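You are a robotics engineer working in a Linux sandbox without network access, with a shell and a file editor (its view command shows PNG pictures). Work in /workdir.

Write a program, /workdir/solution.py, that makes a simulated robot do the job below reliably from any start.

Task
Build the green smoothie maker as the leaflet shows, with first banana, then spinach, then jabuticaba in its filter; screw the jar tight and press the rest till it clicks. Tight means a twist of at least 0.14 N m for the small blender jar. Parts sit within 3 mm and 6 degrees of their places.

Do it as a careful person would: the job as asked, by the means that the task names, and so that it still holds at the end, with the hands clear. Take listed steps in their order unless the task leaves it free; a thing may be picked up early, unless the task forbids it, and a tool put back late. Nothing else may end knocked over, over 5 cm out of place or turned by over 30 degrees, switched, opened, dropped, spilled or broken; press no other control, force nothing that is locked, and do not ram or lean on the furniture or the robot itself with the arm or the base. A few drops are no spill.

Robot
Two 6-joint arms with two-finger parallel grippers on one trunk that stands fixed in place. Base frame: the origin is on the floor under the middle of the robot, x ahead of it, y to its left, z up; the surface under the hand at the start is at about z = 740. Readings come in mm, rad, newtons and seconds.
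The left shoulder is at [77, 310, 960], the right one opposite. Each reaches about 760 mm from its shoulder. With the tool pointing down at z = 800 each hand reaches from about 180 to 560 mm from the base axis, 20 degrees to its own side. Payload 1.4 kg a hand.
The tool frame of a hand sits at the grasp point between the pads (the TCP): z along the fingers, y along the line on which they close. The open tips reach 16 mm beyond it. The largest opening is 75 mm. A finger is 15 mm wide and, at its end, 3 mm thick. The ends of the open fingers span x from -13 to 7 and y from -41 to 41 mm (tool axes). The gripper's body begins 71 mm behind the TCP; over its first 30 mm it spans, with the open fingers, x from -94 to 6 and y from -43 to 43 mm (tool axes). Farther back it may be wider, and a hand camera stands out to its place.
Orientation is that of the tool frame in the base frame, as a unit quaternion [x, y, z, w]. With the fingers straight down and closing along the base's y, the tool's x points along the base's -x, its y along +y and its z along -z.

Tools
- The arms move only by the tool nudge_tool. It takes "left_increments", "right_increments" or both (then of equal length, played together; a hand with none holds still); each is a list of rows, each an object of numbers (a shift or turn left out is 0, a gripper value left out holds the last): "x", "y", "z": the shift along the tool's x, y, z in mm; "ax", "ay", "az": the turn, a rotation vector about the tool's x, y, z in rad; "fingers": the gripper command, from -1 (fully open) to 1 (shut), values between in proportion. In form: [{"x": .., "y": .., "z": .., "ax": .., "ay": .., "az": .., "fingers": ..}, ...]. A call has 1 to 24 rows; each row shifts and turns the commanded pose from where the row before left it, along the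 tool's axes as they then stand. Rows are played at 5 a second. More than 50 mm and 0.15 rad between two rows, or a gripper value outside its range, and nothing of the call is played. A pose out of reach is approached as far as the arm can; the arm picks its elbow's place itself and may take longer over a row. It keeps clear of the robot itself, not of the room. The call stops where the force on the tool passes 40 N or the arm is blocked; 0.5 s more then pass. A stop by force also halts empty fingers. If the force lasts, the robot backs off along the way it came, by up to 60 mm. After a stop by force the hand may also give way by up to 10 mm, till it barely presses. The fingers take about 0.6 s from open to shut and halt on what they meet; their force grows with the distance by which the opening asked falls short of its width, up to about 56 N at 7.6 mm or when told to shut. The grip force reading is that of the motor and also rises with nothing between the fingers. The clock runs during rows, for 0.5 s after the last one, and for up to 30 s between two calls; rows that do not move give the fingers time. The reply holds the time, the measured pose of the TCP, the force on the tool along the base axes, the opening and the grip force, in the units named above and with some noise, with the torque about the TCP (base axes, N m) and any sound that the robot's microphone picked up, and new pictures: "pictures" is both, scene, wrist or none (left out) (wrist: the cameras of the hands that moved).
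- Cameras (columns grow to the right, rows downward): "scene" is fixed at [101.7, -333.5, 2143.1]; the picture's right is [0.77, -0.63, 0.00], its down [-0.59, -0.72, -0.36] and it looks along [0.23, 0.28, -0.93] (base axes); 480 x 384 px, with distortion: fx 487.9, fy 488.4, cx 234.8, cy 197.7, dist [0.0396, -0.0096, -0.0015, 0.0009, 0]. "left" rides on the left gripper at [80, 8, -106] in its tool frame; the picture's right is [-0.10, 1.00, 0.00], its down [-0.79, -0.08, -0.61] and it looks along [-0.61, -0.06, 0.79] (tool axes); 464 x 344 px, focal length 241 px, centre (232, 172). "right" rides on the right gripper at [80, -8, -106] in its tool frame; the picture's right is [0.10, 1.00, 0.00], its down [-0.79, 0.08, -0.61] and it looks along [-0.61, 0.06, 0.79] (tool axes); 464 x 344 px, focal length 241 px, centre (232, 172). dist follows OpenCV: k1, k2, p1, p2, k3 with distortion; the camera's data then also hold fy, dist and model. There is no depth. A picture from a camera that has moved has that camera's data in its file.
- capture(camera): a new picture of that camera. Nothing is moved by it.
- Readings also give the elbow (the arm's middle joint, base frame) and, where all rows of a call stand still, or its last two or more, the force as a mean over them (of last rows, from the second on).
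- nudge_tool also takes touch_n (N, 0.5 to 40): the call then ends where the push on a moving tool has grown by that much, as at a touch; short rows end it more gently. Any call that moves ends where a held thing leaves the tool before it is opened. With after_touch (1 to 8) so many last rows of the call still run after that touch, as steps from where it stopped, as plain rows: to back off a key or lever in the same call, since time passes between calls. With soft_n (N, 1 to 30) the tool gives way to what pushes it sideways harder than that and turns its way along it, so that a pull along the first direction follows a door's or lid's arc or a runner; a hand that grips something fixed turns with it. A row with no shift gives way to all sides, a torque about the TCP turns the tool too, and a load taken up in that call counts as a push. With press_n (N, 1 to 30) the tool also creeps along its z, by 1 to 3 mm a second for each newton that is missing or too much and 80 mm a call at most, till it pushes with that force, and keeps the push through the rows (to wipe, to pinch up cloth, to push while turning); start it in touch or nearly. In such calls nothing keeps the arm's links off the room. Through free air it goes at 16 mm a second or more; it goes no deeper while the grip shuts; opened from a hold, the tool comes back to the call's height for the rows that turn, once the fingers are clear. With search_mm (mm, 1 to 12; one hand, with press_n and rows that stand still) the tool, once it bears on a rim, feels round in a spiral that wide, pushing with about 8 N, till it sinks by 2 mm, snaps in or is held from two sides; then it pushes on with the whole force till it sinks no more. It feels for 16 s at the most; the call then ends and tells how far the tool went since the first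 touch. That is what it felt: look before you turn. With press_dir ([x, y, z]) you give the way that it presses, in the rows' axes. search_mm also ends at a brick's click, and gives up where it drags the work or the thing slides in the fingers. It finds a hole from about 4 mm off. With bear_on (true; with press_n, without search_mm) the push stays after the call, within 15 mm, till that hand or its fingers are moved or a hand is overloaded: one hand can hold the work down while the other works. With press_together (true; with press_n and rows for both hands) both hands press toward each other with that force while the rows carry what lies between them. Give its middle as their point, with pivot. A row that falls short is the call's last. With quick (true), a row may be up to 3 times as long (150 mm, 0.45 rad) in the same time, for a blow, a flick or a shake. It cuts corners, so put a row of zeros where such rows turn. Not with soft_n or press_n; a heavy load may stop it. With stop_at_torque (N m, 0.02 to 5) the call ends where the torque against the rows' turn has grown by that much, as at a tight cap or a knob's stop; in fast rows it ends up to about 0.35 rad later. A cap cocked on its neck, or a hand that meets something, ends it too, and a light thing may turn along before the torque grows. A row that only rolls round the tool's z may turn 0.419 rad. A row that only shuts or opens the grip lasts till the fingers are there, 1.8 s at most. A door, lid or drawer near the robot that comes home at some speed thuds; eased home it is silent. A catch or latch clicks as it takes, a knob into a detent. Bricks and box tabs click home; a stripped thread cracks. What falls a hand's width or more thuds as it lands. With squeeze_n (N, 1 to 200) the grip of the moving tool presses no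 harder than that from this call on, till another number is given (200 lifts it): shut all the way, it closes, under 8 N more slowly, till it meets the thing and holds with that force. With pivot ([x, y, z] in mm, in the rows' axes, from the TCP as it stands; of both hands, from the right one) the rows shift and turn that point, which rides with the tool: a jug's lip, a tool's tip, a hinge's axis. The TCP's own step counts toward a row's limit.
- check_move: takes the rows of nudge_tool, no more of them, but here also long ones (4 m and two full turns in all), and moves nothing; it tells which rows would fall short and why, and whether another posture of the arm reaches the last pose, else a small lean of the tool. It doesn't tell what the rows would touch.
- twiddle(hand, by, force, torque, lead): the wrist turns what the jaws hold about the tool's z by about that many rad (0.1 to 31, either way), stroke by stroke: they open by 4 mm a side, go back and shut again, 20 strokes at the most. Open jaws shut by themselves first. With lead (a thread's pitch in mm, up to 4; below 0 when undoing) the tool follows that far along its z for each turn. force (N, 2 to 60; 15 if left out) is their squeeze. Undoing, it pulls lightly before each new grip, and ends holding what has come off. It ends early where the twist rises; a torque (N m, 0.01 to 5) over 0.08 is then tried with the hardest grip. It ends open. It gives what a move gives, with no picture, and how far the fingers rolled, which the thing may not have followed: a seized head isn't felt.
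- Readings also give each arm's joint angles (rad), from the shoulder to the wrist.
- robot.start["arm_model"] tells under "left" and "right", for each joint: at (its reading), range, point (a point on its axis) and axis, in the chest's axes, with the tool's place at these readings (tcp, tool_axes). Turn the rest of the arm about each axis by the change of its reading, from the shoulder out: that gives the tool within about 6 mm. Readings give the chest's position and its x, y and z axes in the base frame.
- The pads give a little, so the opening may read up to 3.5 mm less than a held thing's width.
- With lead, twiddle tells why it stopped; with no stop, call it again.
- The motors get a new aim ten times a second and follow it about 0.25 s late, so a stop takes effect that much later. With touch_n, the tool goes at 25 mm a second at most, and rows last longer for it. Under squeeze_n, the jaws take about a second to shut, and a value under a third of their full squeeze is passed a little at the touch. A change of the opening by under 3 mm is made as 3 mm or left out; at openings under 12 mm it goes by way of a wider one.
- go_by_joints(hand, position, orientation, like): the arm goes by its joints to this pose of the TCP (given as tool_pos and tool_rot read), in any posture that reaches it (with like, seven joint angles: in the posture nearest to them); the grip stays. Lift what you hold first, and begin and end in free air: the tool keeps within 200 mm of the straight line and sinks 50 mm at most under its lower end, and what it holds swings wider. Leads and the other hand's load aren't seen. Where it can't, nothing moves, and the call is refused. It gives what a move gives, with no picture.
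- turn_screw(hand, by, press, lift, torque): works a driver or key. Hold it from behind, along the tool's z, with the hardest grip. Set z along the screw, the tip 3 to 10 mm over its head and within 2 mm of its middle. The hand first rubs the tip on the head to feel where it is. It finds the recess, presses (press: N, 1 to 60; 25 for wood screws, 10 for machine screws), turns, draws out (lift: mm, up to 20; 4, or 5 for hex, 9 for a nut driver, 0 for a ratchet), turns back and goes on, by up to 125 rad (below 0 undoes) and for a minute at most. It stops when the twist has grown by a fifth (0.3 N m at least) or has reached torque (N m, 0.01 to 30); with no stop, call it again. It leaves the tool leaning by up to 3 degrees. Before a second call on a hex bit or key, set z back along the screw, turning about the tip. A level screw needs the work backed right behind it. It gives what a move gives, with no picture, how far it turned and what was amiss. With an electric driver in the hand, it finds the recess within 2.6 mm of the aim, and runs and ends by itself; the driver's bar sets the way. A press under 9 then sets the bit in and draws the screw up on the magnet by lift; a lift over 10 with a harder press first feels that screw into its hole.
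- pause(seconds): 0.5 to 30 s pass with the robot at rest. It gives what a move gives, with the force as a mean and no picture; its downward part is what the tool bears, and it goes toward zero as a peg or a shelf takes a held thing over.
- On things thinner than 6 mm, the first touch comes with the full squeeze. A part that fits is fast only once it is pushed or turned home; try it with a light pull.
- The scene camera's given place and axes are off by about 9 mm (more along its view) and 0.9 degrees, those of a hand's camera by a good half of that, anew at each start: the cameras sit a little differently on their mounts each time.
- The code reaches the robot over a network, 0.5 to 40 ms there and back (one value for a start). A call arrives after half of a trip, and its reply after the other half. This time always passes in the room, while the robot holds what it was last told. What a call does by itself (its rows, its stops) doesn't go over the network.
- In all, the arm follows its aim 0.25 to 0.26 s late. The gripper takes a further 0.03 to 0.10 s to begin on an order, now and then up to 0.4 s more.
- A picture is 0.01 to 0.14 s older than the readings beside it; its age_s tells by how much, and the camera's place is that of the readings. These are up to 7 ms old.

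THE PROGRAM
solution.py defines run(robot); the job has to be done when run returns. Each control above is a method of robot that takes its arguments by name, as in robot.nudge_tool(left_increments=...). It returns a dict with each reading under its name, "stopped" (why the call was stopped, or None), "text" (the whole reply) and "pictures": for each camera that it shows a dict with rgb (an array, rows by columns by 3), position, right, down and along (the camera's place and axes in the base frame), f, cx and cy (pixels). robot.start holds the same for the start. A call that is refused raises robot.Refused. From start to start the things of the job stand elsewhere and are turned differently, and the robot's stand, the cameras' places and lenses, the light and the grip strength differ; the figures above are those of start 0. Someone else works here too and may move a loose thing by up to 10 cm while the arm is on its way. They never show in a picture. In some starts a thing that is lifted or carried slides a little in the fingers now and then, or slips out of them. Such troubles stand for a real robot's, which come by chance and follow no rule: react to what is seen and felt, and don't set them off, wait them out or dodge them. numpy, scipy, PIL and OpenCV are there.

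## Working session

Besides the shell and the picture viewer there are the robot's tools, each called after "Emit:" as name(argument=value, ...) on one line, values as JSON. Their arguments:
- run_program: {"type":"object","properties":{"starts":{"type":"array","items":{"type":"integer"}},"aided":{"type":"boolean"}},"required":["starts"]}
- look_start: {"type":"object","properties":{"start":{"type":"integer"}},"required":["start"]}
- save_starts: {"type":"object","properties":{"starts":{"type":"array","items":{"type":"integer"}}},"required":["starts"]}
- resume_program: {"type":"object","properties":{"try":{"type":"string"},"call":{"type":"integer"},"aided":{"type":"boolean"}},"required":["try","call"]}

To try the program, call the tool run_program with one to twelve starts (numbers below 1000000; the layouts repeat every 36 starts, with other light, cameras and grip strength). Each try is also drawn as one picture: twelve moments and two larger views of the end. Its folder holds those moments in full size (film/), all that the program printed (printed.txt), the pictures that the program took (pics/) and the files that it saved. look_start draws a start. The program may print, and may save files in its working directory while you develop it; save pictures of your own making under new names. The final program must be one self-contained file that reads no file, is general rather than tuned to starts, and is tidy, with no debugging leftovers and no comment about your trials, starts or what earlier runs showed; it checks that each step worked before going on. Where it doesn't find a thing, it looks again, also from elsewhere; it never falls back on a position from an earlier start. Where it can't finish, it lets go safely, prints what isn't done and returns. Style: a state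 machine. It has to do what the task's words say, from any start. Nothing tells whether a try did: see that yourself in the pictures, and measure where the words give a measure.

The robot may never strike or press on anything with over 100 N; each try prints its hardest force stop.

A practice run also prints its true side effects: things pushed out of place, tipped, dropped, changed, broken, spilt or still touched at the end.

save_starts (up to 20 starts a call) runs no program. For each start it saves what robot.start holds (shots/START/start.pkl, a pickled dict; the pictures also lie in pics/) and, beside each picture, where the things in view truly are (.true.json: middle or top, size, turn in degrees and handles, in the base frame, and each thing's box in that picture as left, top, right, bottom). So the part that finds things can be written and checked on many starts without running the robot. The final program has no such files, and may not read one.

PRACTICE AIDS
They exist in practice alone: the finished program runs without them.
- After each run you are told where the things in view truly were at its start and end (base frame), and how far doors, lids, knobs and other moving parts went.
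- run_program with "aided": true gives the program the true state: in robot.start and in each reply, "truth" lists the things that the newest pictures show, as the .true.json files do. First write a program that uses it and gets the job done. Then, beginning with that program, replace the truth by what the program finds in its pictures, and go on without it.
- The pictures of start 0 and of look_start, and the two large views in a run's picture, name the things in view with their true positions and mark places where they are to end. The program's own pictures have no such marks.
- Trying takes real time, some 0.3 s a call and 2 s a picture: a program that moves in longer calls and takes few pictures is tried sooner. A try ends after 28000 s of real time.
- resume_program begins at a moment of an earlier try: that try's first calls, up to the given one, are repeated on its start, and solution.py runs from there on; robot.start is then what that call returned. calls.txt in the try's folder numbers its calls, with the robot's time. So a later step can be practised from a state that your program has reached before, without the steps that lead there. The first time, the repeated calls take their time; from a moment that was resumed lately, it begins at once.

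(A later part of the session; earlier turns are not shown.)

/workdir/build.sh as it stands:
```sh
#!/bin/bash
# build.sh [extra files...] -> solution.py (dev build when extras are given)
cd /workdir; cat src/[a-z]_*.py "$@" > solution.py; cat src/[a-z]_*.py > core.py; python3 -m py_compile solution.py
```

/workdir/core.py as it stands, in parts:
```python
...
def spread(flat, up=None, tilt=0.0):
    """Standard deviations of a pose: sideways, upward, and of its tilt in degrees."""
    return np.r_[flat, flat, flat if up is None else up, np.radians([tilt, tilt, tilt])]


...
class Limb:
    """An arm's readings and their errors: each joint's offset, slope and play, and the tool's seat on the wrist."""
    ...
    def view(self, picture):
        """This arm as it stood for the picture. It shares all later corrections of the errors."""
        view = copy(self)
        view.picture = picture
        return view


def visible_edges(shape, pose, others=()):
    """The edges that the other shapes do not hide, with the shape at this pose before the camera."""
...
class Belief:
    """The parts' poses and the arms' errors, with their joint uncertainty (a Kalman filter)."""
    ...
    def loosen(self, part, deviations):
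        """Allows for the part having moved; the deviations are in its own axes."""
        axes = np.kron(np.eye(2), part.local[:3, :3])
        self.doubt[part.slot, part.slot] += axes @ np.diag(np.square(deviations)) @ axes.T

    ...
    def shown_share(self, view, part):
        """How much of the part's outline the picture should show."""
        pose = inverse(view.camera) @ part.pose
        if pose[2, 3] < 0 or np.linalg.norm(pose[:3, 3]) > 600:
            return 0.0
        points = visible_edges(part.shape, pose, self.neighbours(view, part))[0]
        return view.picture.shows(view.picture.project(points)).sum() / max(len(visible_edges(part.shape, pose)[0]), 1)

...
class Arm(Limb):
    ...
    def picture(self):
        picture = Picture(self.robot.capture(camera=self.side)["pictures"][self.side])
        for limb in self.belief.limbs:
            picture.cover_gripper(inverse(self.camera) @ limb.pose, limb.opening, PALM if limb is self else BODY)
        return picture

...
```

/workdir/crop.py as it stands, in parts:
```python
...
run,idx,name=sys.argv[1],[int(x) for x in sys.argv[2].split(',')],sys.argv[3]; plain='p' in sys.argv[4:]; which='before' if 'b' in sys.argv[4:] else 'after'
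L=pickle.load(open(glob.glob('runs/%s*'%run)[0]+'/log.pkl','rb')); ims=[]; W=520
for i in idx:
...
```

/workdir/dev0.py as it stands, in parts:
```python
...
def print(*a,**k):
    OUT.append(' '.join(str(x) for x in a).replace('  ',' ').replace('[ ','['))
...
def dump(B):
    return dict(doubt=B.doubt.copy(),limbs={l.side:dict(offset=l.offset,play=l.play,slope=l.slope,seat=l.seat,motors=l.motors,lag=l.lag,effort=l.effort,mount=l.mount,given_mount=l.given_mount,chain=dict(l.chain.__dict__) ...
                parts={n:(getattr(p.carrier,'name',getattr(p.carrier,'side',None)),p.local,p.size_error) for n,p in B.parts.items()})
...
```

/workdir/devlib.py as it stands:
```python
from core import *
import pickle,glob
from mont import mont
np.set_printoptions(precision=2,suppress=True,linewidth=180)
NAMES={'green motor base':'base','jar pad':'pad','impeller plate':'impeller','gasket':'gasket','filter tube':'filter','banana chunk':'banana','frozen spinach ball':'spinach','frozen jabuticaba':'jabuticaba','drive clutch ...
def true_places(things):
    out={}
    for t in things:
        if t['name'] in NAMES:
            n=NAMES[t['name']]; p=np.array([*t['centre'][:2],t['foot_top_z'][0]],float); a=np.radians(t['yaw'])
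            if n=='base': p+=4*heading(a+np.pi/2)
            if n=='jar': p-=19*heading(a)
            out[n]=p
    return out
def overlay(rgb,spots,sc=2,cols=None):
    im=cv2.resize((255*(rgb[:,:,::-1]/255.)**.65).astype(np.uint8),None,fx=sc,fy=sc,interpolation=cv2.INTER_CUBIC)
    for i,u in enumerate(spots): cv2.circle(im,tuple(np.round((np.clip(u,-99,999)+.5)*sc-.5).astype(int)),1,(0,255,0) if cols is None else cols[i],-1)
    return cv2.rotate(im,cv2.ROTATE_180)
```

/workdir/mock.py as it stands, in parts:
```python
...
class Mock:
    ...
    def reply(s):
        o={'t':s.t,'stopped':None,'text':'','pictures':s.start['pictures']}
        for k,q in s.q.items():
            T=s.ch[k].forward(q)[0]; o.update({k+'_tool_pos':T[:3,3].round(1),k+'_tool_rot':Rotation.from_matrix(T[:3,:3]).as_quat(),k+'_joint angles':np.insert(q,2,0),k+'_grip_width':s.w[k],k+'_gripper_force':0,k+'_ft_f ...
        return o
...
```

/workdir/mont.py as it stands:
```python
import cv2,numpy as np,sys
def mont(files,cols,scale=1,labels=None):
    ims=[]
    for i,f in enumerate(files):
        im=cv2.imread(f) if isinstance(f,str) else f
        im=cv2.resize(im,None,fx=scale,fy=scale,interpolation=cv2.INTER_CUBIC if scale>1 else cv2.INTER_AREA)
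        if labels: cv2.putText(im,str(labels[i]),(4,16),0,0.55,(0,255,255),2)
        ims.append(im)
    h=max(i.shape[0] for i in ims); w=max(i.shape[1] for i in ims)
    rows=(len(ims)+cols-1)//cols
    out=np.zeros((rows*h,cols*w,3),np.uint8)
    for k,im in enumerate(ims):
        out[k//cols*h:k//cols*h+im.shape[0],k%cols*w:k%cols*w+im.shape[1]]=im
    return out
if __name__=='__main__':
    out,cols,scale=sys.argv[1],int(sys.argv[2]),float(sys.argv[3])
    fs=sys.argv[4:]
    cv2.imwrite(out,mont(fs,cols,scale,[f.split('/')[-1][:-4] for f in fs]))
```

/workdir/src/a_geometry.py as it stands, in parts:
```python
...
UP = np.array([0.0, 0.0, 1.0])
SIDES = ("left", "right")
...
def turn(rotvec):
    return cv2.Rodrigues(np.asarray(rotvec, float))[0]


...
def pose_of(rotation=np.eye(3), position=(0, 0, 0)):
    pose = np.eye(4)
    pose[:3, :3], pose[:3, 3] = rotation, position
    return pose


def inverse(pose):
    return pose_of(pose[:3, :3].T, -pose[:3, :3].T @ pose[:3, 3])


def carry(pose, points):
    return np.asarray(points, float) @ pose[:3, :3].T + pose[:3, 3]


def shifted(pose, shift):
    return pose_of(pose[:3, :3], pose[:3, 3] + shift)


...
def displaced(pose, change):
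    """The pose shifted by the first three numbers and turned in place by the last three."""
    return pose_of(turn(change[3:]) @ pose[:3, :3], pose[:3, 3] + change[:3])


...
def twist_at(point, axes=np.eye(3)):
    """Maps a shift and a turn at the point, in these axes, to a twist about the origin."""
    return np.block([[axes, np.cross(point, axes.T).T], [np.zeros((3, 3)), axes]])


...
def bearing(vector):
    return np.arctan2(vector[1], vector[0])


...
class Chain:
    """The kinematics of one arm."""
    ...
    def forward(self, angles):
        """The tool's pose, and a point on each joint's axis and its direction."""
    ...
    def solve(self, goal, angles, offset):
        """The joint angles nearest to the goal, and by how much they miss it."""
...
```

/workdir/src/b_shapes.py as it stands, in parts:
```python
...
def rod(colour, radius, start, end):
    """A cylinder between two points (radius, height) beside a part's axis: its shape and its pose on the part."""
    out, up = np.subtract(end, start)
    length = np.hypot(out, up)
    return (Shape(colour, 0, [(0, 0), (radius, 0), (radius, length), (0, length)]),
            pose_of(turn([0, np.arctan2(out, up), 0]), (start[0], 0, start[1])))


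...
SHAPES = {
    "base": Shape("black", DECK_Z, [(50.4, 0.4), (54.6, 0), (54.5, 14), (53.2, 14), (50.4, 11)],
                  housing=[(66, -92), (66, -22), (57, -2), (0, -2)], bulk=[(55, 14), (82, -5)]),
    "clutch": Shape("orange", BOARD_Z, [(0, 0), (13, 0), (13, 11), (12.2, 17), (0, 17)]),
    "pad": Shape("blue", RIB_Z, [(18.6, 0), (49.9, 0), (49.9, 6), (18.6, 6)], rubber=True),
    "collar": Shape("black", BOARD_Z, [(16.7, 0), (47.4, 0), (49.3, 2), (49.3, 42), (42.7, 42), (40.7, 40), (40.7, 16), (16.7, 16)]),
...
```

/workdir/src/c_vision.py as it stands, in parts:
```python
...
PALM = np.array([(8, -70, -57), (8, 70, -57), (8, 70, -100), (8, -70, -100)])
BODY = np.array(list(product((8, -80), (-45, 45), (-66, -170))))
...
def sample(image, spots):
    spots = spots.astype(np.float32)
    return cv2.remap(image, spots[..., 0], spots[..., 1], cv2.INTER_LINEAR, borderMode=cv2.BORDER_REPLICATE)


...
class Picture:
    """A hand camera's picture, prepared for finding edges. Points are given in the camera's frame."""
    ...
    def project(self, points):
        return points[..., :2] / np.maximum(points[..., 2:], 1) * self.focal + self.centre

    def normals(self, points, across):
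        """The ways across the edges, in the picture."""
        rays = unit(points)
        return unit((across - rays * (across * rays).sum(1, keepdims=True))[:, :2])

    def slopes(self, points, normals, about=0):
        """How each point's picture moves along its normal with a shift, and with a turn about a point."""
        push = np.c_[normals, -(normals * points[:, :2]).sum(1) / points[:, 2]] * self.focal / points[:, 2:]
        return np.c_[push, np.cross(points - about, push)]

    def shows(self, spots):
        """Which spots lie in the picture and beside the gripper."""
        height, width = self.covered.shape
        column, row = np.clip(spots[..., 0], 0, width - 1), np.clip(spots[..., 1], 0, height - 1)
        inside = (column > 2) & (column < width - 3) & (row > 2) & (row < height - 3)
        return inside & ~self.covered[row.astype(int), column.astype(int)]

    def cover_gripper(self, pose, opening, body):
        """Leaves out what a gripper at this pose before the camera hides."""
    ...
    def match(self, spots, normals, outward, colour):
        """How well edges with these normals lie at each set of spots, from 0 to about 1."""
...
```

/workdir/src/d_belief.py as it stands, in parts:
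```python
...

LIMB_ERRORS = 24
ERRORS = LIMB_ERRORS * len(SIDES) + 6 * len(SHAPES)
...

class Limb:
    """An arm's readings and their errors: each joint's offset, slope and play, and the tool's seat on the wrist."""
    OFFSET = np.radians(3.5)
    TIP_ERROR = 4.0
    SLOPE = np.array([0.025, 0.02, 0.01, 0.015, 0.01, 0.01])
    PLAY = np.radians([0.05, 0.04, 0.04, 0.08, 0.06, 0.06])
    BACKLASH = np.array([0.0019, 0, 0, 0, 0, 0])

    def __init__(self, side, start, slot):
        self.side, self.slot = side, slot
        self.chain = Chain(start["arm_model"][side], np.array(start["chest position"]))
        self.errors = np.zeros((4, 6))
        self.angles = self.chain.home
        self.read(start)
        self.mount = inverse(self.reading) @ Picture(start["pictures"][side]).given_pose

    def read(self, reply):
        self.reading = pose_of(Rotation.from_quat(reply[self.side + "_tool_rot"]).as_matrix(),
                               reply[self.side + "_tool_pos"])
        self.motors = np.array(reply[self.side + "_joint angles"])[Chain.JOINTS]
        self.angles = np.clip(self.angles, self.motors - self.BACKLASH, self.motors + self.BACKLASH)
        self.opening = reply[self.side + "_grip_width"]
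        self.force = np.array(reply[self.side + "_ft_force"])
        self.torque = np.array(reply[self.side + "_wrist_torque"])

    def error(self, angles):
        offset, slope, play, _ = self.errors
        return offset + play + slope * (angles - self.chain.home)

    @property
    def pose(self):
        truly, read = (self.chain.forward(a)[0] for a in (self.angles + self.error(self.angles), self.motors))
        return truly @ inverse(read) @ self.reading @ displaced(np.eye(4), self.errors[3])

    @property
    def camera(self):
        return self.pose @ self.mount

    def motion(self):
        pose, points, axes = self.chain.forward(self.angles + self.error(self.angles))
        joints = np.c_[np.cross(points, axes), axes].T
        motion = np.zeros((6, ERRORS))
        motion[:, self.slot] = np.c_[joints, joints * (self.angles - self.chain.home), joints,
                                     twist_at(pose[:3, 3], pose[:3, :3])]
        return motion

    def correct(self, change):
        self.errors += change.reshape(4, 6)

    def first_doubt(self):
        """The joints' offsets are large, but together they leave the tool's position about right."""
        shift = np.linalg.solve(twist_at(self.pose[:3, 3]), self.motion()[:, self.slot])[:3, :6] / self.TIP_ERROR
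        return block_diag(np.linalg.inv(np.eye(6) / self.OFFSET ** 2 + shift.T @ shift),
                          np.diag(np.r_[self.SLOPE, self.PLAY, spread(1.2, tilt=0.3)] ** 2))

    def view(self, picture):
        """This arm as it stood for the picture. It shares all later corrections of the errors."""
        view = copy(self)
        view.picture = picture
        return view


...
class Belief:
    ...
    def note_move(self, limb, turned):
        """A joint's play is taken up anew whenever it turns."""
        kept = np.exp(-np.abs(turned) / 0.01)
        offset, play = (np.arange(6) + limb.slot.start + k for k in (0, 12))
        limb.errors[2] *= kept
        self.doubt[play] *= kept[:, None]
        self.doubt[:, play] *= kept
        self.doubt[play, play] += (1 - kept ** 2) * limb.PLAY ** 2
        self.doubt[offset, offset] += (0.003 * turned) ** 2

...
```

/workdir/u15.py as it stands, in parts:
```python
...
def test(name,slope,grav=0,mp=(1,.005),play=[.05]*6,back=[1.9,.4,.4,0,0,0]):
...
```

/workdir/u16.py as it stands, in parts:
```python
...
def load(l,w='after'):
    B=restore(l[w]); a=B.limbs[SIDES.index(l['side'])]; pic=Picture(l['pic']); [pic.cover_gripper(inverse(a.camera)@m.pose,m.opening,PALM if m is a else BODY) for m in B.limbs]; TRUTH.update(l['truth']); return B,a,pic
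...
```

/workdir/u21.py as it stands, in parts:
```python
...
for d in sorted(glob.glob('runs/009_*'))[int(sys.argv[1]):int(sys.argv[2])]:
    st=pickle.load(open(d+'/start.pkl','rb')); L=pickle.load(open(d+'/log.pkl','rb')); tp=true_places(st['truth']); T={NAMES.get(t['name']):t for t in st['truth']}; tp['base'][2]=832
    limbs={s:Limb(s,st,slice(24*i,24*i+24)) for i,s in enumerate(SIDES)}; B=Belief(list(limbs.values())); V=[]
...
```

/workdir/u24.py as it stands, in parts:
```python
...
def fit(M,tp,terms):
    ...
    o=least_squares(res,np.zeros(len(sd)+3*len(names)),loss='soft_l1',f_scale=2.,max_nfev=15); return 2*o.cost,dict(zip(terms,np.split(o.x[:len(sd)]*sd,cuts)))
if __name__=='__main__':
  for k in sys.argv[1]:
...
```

```bash
cd /workdir && cat > u25.py <<'E'
from u24 import *
import u24
def old_view(l):
    st=l['after']; limbs=[]
    for i,side in enumerate(SIDES):
        a=Limb.__new__(Limb); d=st['limbs'][side]; a.__dict__.update({k:d[k] for k in('motors','mount','angles','reading','opening')}); a.errors=np.array([d['offset'],d['slope'],d['play'],d['seat']]); a.chain=Chain.__new__(Chain); a.chain.__dict__.update(d['chain']); a.side,a.slot=side,slice(24*i,24*i+24); limbs.append(a)
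    B=Belief(limbs); B.doubt=st['doubt'].copy(); car={**B.parts,'left':limbs[0],'right':limbs[1],None:None}
    for n,(c,lo,*e) in st['parts'].items(): B.parts[n].carrier,B.parts[n].local=car[c],lo
    a=limbs[SIDES.index(l['side'])]; pic=Picture(l['pic']); [pic.cover_gripper(inverse(a.camera)@m.pose,m.opening,PALM if m is a else BODY) for m in limbs]
    return B,a.view(pic)
if __name__=='__main__':
    T=pickle.load(open('v/survey1.pkl','rb'))[2]; tp={n:p*(1,1,0)+UP*SHAPES[n].rests_at for n,p in true_places(list(T.values())).items()}; M=[]
    tp['collar on']=tp['base']+UP*6; tp['lid on']=tp['base']+UP*172
    for run in '021 022 024 025 032 033 035 036 037'.split():
        for l in pickle.load(open(glob.glob('runs/%s*'%run)[0]+'/log.pkl','rb')):
            B,v=old_view(l)
            if any(p.carrier and getattr(p.carrier,'side',0)==v.side and n in('jar','collar','lid') for n,p in B.parts.items()): continue
            for n,p in B.parts.items():
                if not p.found or p.shape.colour in('glass','white','metal') or isinstance(p.carrier,Limb): continue
                key=n+' on' if p.carrier else n
                if key in tp and np.linalg.norm(p.foot-tp[key])<4 and abs(p.local[2,3]-8)>.9 and B.shown_share(v,p)>.6:
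                    B.loosen(p,spread(1.5,tilt=.5)); s=B.fit(v,p)
                    if s.share>.5:
                        pose=inverse(v.camera)@p.pose; m=displaced(pose,s.change); mid=m[:3,3]; N=np.diag(spread(.3,tilt=.7)**2); N[:3,:3]+=np.outer(mid,mid)*(np.hypot(.15,.0015*np.linalg.norm(mid))/p.shape.radius)**2
                        W=np.linalg.inv(np.linalg.inv(s.information+np.eye(6)*1e-9)+N); w,U=np.linalg.eigh((W+W.T)/2); M.append((v,key,m,(U*np.sqrt(np.abs(w))).T))
            v.picture=None
    pickle.dump((M,tp),open('v/M1.pkl','wb')); print(len(M))
E
python3 u25.py; cat > u26.py <<'E'
from u24 import *
M,tp=pickle.load(open('v/M1.pkl','rb')); s=sys.argv[1]; Ms=[m for m in M if m[0].side==s]
for terms in (['off','slope'],['off','shift'],['off','shift','slope'],['off','shift','slope','baserot']):
    c,e=fit(Ms,tp,terms+['seat']); print(s[0],len(Ms),'+'.join(terms),'%.0f'%c,{k:(v.round(1) if k=='shift' else (v*100).round(1) if k=='slope' else np.r_[v[:3],np.degrees(v[3:])].round(1) if k=='seat' else np.degrees(v).round(1)).tolist() for k,v in e.items()})
E
(python3 u26.py left > /tmp/a.txt 2>&1 &  python3 u26.py right > /tmp/b.txt 2>&1; wait); cat /tmp/a.txt /tmp/b.txt
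```

```text
166
l 104 off+slope 724 {'off': [-0.9, 3.8, -3.7, 4.1, -0.5, -4.8], 'slope': [-4.3, -4.1, -1.1, -1.2, -0.4, 1.8], 'seat': [-0.8, 1.9, -0.6, 0.1, 0.1, -0.0]}
l 104 off+shift 473 {'off': [0.1, 0.7, -0.2, 4.8, -0.8, -5.3], 'shift': [21.3, 1.8, -1.2], 'seat': [1.5, -1.3, -2.1, -0.3, -0.3, 0.1]}
l 104 off+shift+slope 499 {'off': [-0.2, 0.3, 0.1, 4.2, -0.6, -4.9], 'shift': [18.2, 0.0, -2.6], 'slope': [-0.9, -0.8, -1.1, -1.1, -0.1, 1.1], 'seat': [0.2, -0.2, -0.3, -0.0, -0.0, 0.0]}
l 104 off+shift+slope+baserot 744 {'off': [-0.1, 0.9, -0.2, 4.2, -0.5, -4.7], 'shift': [16.9, -0.3, -2.5], 'slope': [-1.0, -0.8, -0.8, -1.0, -0.2, 0.8], 'baserot': [0.1, -0.5, 0.1], 'seat': [0.2, -0.1, -0.2, -0.0, -0.0, 0.0]}
r 62 off+slope 238 {'off': [-1.1, 0.4, 0.5, -0.9, -3.6, 0.3], 'slope': [0.2, -1.0, -1.2, -1.1, 1.3, 3.9], 'seat': [-0.2, -2.4, -4.7, -0.3, 0.1, 0.1]}
r 62 off+shift 207 {'off': [-1.0, 1.2, -0.2, -0.3, -3.6, -0.7], 'shift': [2.3, -8.1, 4.7], 'seat': [0.6, 4.1, -2.7, -0.2, -0.1, -0.1]}
r 62 off+shift+slope 171 {'off': [-1.0, 0.8, 0.3, -0.6, -3.8, 0.2], 'shift': [2.3, -5.6, 4.4], 'slope': [-0.0, -0.9, -0.8, -0.7, -0.0, 2.9], 'seat': [1.0, 1.2, -1.9, -0.0, -0.3, -0.1]}
r 62 off+shift+slope+baserot 160 {'off': [-0.6, 0.7, 0.5, -0.8, -3.9, -0.6], 'shift': [0.5, -4.7, 2.5], 'slope': [0.0, -0.5, -0.8, -1.0, -0.7, 0.2], 'baserot': [-0.1, -0.7, -0.4], 'seat': [0.2, -0.1, -0.3, -0.0, -0.0, -0.0]}
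```

```bash
cd /workdir
python3 - <<'E'
s=open('/workdir/src/d_belief.py').read()
old=s[s.index('class Limb:'):s.index('    def view(self, picture):')]
new='''class Limb:
    """An arm's readings and their errors: each joint's offset, slope and play, the tool's seat and the arm's shift."""
    OFFSET = np.radians([1, 1, 1, 3.5, 3.5, 3.5])
    SLOPE = np.full(6, 0.01)
    PLAY = np.radians([0.05, 0.04, 0.04, 0.08, 0.06, 0.06])
    BACKLASH = np.array([0.0019, 0, 0, 0, 0, 0])
    TIP_ERROR = 4.0

    def __init__(self, side, start, slot):
        self.side, self.slot = side, slot
        self.chain = Chain(start["arm_model"][side], np.array(start["chest position"]))
        self.errors = np.zeros(LIMB_ERRORS)
        self.offset, self.slope, self.play, self.seat, self.shift = np.split(self.errors, [6, 12, 18, 24])
        self.angles = self.chain.home
        self.read(start)
        self.mount = inverse(self.reading) @ Picture(start["pictures"][side]).given_pose

    def read(self, reply):
        self.reading = pose_of(Rotation.from_quat(reply[self.side + "_tool_rot"]).as_matrix(),
                               reply[self.side + "_tool_pos"])
        self.motors = np.array(reply[self.side + "_joint angles"])[Chain.JOINTS]
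        self.angles = np.clip(self.angles, self.motors - self.BACKLASH, self.motors + self.BACKLASH)
        self.opening = reply[self.side + "_grip_width"]
        self.force = np.array(reply[self.side + "_ft_force"])
        self.torque = np.array(reply[self.side + "_wrist_torque"])

    def error(self, angles):
        return self.offset + self.play + self.slope * (angles - self.chain.home)

    @property
    def tool(self):
        """The true tool in the frame of the chain's last link."""
        return inverse(self.chain.forward(self.motors)[0]) @ self.reading @ displaced(np.eye(4), self.seat)

    @property
    def pose(self):
        return shifted(self.chain.forward(self.angles + self.error(self.angles))[0] @ self.tool, self.shift)

    @property
    def camera(self):
        return self.pose @ self.mount

    def motion(self):
        pose, points, axes = self.chain.forward(self.angles + self.error(self.angles))
        joints = np.c_[np.cross(points + self.shift, axes), axes].T
        motion = np.zeros((6, ERRORS))
        motion[:, self.slot] = np.c_[joints, joints * (self.angles - self.chain.home), joints,
                                     twist_at(pose[:3, 3] + self.shift, pose[:3, :3]), np.eye(6, 3)]
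        return motion

    def correct(self, change):
        self.errors += change

    def first_doubt(self):
        """The errors are large, but together they leave the tool's position about right."""
        tip = np.linalg.solve(twist_at(self.pose[:3, 3]), self.motion()[:, self.slot])[:3] / self.TIP_ERROR
        deviations = np.r_[self.OFFSET, self.SLOPE, self.PLAY, spread(1.2, tilt=0.3), 30, 30, 30]
        return np.linalg.inv(np.diag(deviations ** -2.0) + tip.T @ tip)

'''
s=s.replace(old,new).replace('LIMB_ERRORS = 24','LIMB_ERRORS = 27').replace('limb.errors[2] *= kept','limb.play *= kept')
open('/workdir/src/d_belief.py','w').write(s)
s=open('/workdir/u21.py').read().replace('slice(24*i,24*i+24)','slice(27*i,27*i+27)'); open('/workdir/u21.py','w').write(s)
E
./build.sh; (python3 u21.py 0 3 > /tmp/a.txt 2>&1 &  python3 u21.py 3 6 > /tmp/b.txt 2>&1; wait); cat /tmp/a.txt /tmp/b.txt | grep -v "^. [lr] s. .*[0-9]$"
```

```text
    [('filter', True, 0.6), ('jar', True, 0.58), ('cap', True, 0.73), ('impeller', True, 1.24)] 19s
    base 0.45-2 0.20+2 0.09-5 0.34-2 0.04+6 0.99-2
    jar 0.42+11 0.15-132 0.36+6 0.37+22 1.03+9
    base [-3 -4 0] clut [-6 -5 1] pad [-8 -3 0] coll [-9 -3 0] impe [-9 -5 0] gask [-5 -4 0] jar [ 0 -4 1] filt [ 5 -4 0] bana [ 3 -5 0] spin [ 5 -6 0] jabu [ 7 -5 0] lid [-5 -3 -1] cap [ 4 -1 -1]
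    [('filter', True, 0.78), ('jar', True, 0.58), ('cap', True, 0.65), ('impeller', True, 1.1)] 15s
    base 0.51-2 0.17+8 0.22+6 0.24+4 0.24+4 0.13-2 0.31-2 0.08+6 1.41-2
    jar 0.39+11 0.30+4 0.29+7 0.38+25 1.08+7
    base [-2 3 0] clut [-2 2 0] pad [-3 3 0] coll [-3 4 0] impe [-5 3 0] gask [-2 3 0] jar [-2 2 0] filt [2 3 0] bana [1 2 0] spin [2 2 0] jabu [3 2 0] lid [-3 4 0] cap [ 0 4 -1]
    [('filter', True, 0.47), ('jar', True, 0.65), ('cap', True, 0.65), ('impeller', True, 1.19)] 17s
    base 0.10+6 0.62+3 0.56+3 0.35+3 0.33+1 0.15+169 0.20+19 0.02+55 2.05+3
    jar 0.39+11 0.24+1 0.30+8 0.40+22 1.06+8
    base [ 0 5 -1] clut [-2 6 1] pad [-3 7 1] coll [-3 6 0] impe [-4 6 0] gask [-2 6 0] jar [0 5 0] filt [2 6 0] bana [0 5 1] spin [0 5 0] jabu [1 4 0] lid [-3 6 -1] cap [11 1 0]
    [('filter', True, 0.85), ('jar', True, 0.69), ('cap', True, 0.64), ('impeller', True, 1.16)] 14s
    base 0.19+4 0.22+16 0.19+4 0.19+2 0.27-9 0.15-3 0.06-9 0.80+4
    jar 0.47+9 0.25+2 0.34+4 0.32+18 1.11+4
    base [-2 -3 -1] clut [-4 -3 1] pad [-5 -2 0] coll [-5 -2 0] impe [-7 -2 0] gask [-5 -3 0] jar [ 0 -2 0] filt [ 2 -2 0] bana [-1 -4 0] spin [ 0 -3 0] jabu [-1 -3 0] lid [-4 -2 -1] cap [ 1 -2 0]
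    [('filter', True, 0.54), ('jar', True, 0.59), ('cap', True, 0.73), ('impeller', True, 0.92)] 16s
    base 0.17-11 0.56+0 0.41+0 0.34-1 0.07+9 0.21-9 0.01+50 1.44+0
    jar 0.31+9 0.15-171 0.34+6 0.36+18 0.95+6
    base [-3 -6 1] clut [-1 0 1] pad [ 3 -2 0] coll [ 3 -5 -1] impe [1 0 0] gask [ 1 -3 0] jar [-8 -5 0] filt [-9 -4 0] bana [-11 -8  0] spin [-7 -2 0] jabu [-8 -2 0] lid [ 1 -6 -1] cap [-10 -6  0]
    [('filter', True, 0.74), ('jar', True, 0.62), ('cap', True, 0.65), ('impeller', True, 0.36)] 19s
    base 0.13+9 0.16+5 0.16+5 0.06-136 0.16+111 0.06-2 0.15+3 0.51+3
    jar 0.42+9 0.24+3 0.33+7 0.36+18 1.21+7
    base [ 1 2 -1] clut [4 5 0] pad [7 3 0] coll [7 2 0] impe [6 6 0] gask [5 3 0] jar [-3 3 0] filt [-3 4 0] bana [-2 6 0] spin [-3 6 0] jabu [-5 6 0] lid [5 2 0] cap [-4 3 0]
```

```bash
cd /workdir && cat > u27.py <<'E'
from devlib import *
from scipy.optimize import minimize
D={'base':[],'jar':[]}; ims=[]
for k in '135679':
    B,V,T=pickle.load(open('v/survey%s.pkl'%k,'rb'))
    for n,off in (('base',-90),('jar',0)):
        for v in V:
            p=B.parts[n]
            if B.shown_share(v,p)>.45:
                pose=inverse(v.camera)@pose_of(position=p.foot); s=B.fit(v,p); pose=displaced(pose,s.change*(s.share>.5))
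                D[n].append((v,pose@pose_of(turn(np.radians(T[n]['yaw']+off)*UP)),[(p.shape,pose)]))
def score(n,rods):
    t=0
    for v,pose,oth in D[n]:
        for shape,place in rods:
            X,A,O=visible_edges(shape,pose@place,oth)
            if len(X)>8: t+=v.picture.match(v.picture.project(X)[None],v.picture.normals(X,A),O,shape.colour)[0]
    return t/len(D[n])/len(rods)
def climb(f,x,steps=(3,1.5,.7)):
    x=np.array(x,float); best=f(x); print('from %.3f'%best)
    for h in steps:
        for rep in range(3):
            moved=False
            for i in range(len(x)):
                for sg in (1,-1):
                    y=x.copy(); y[i]+=sg*h; c=f(y)
                    if c>best+1e-3: x,best,moved=y,c,True; break
            if not moved: break
    print('to %.3f'%best,x); return x
climb(lambda x:score('base',[rod('bare',x[0],(x[1],x[3]),(x[2],x[4]))]),[13,64,76,-55,-55])
for x0 in ([6.5,49,130,76,129],[6.5,82,122,81,66],[6.5,42,51,74,56]):
    climb(lambda x:score('jar',[rod('white',x[0],x[1:3],x[3:5])])-2e-4*((x-x0)**2).sum(),x0)
E
timeout 550 python3 u27.py
```

```text
from 0.058
to 0.251 [  9.2  66.3  73.7 -52.8 -52. ]
from 0.194
to 0.366 [  4.2  49.  133.9  82.  130.4]
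from 0.174
to 0.342 [  5.8  79.  128.   76.5  70.5]
from -0.084
to 0.166 [12.5 43.5 54.  77.  65. ]
```

```bash
cd /workdir && cat > u28.py <<'E'
exec(open('u27.py').read().split('def score')[0])
def rect(v,pose,P):
    uv=v.picture.project(carry(pose,P)); return np.where(v.picture.shows(uv)[...,None],sample(v.picture.rgb,uv),np.nan)
r,z=np.meshgrid(np.arange(30,100,.25),np.arange(150,30,-.25)); P=np.dstack([r,0*r,z])
side=[(v,p) for v,p,_ in D['jar'] if v.side=='right']; out=[]
for k in range(3): out.append(np.nanmean([rect(v,p,P) for v,p in side[k::3]],0))
y,z=np.meshgrid(np.arange(-35,35,.25),np.arange(0,-120,-.25))
for R in (76,): 
    for lo,hi in ((-1,-.3),(-.3,.3),(.3,1)):
        K=[rect(v,p,np.dstack([R+0*y,y,z])) for v,p,_ in D['base'] if lo<bearing(inverse(p)[:3,3])<hi]; out.append(np.nanmean(K,0))
im=np.clip(np.nan_to_num(np.hstack(out))*1.3,0,255).astype(np.uint8)[...,::-1].copy(); im[::40,::4]=(0,0,255); im[::4,::40]=(0,0,255); cv2.imwrite('v/a.png',im)
E
python3 u28.py 2>/dev/null
```

```text
(no output)
```

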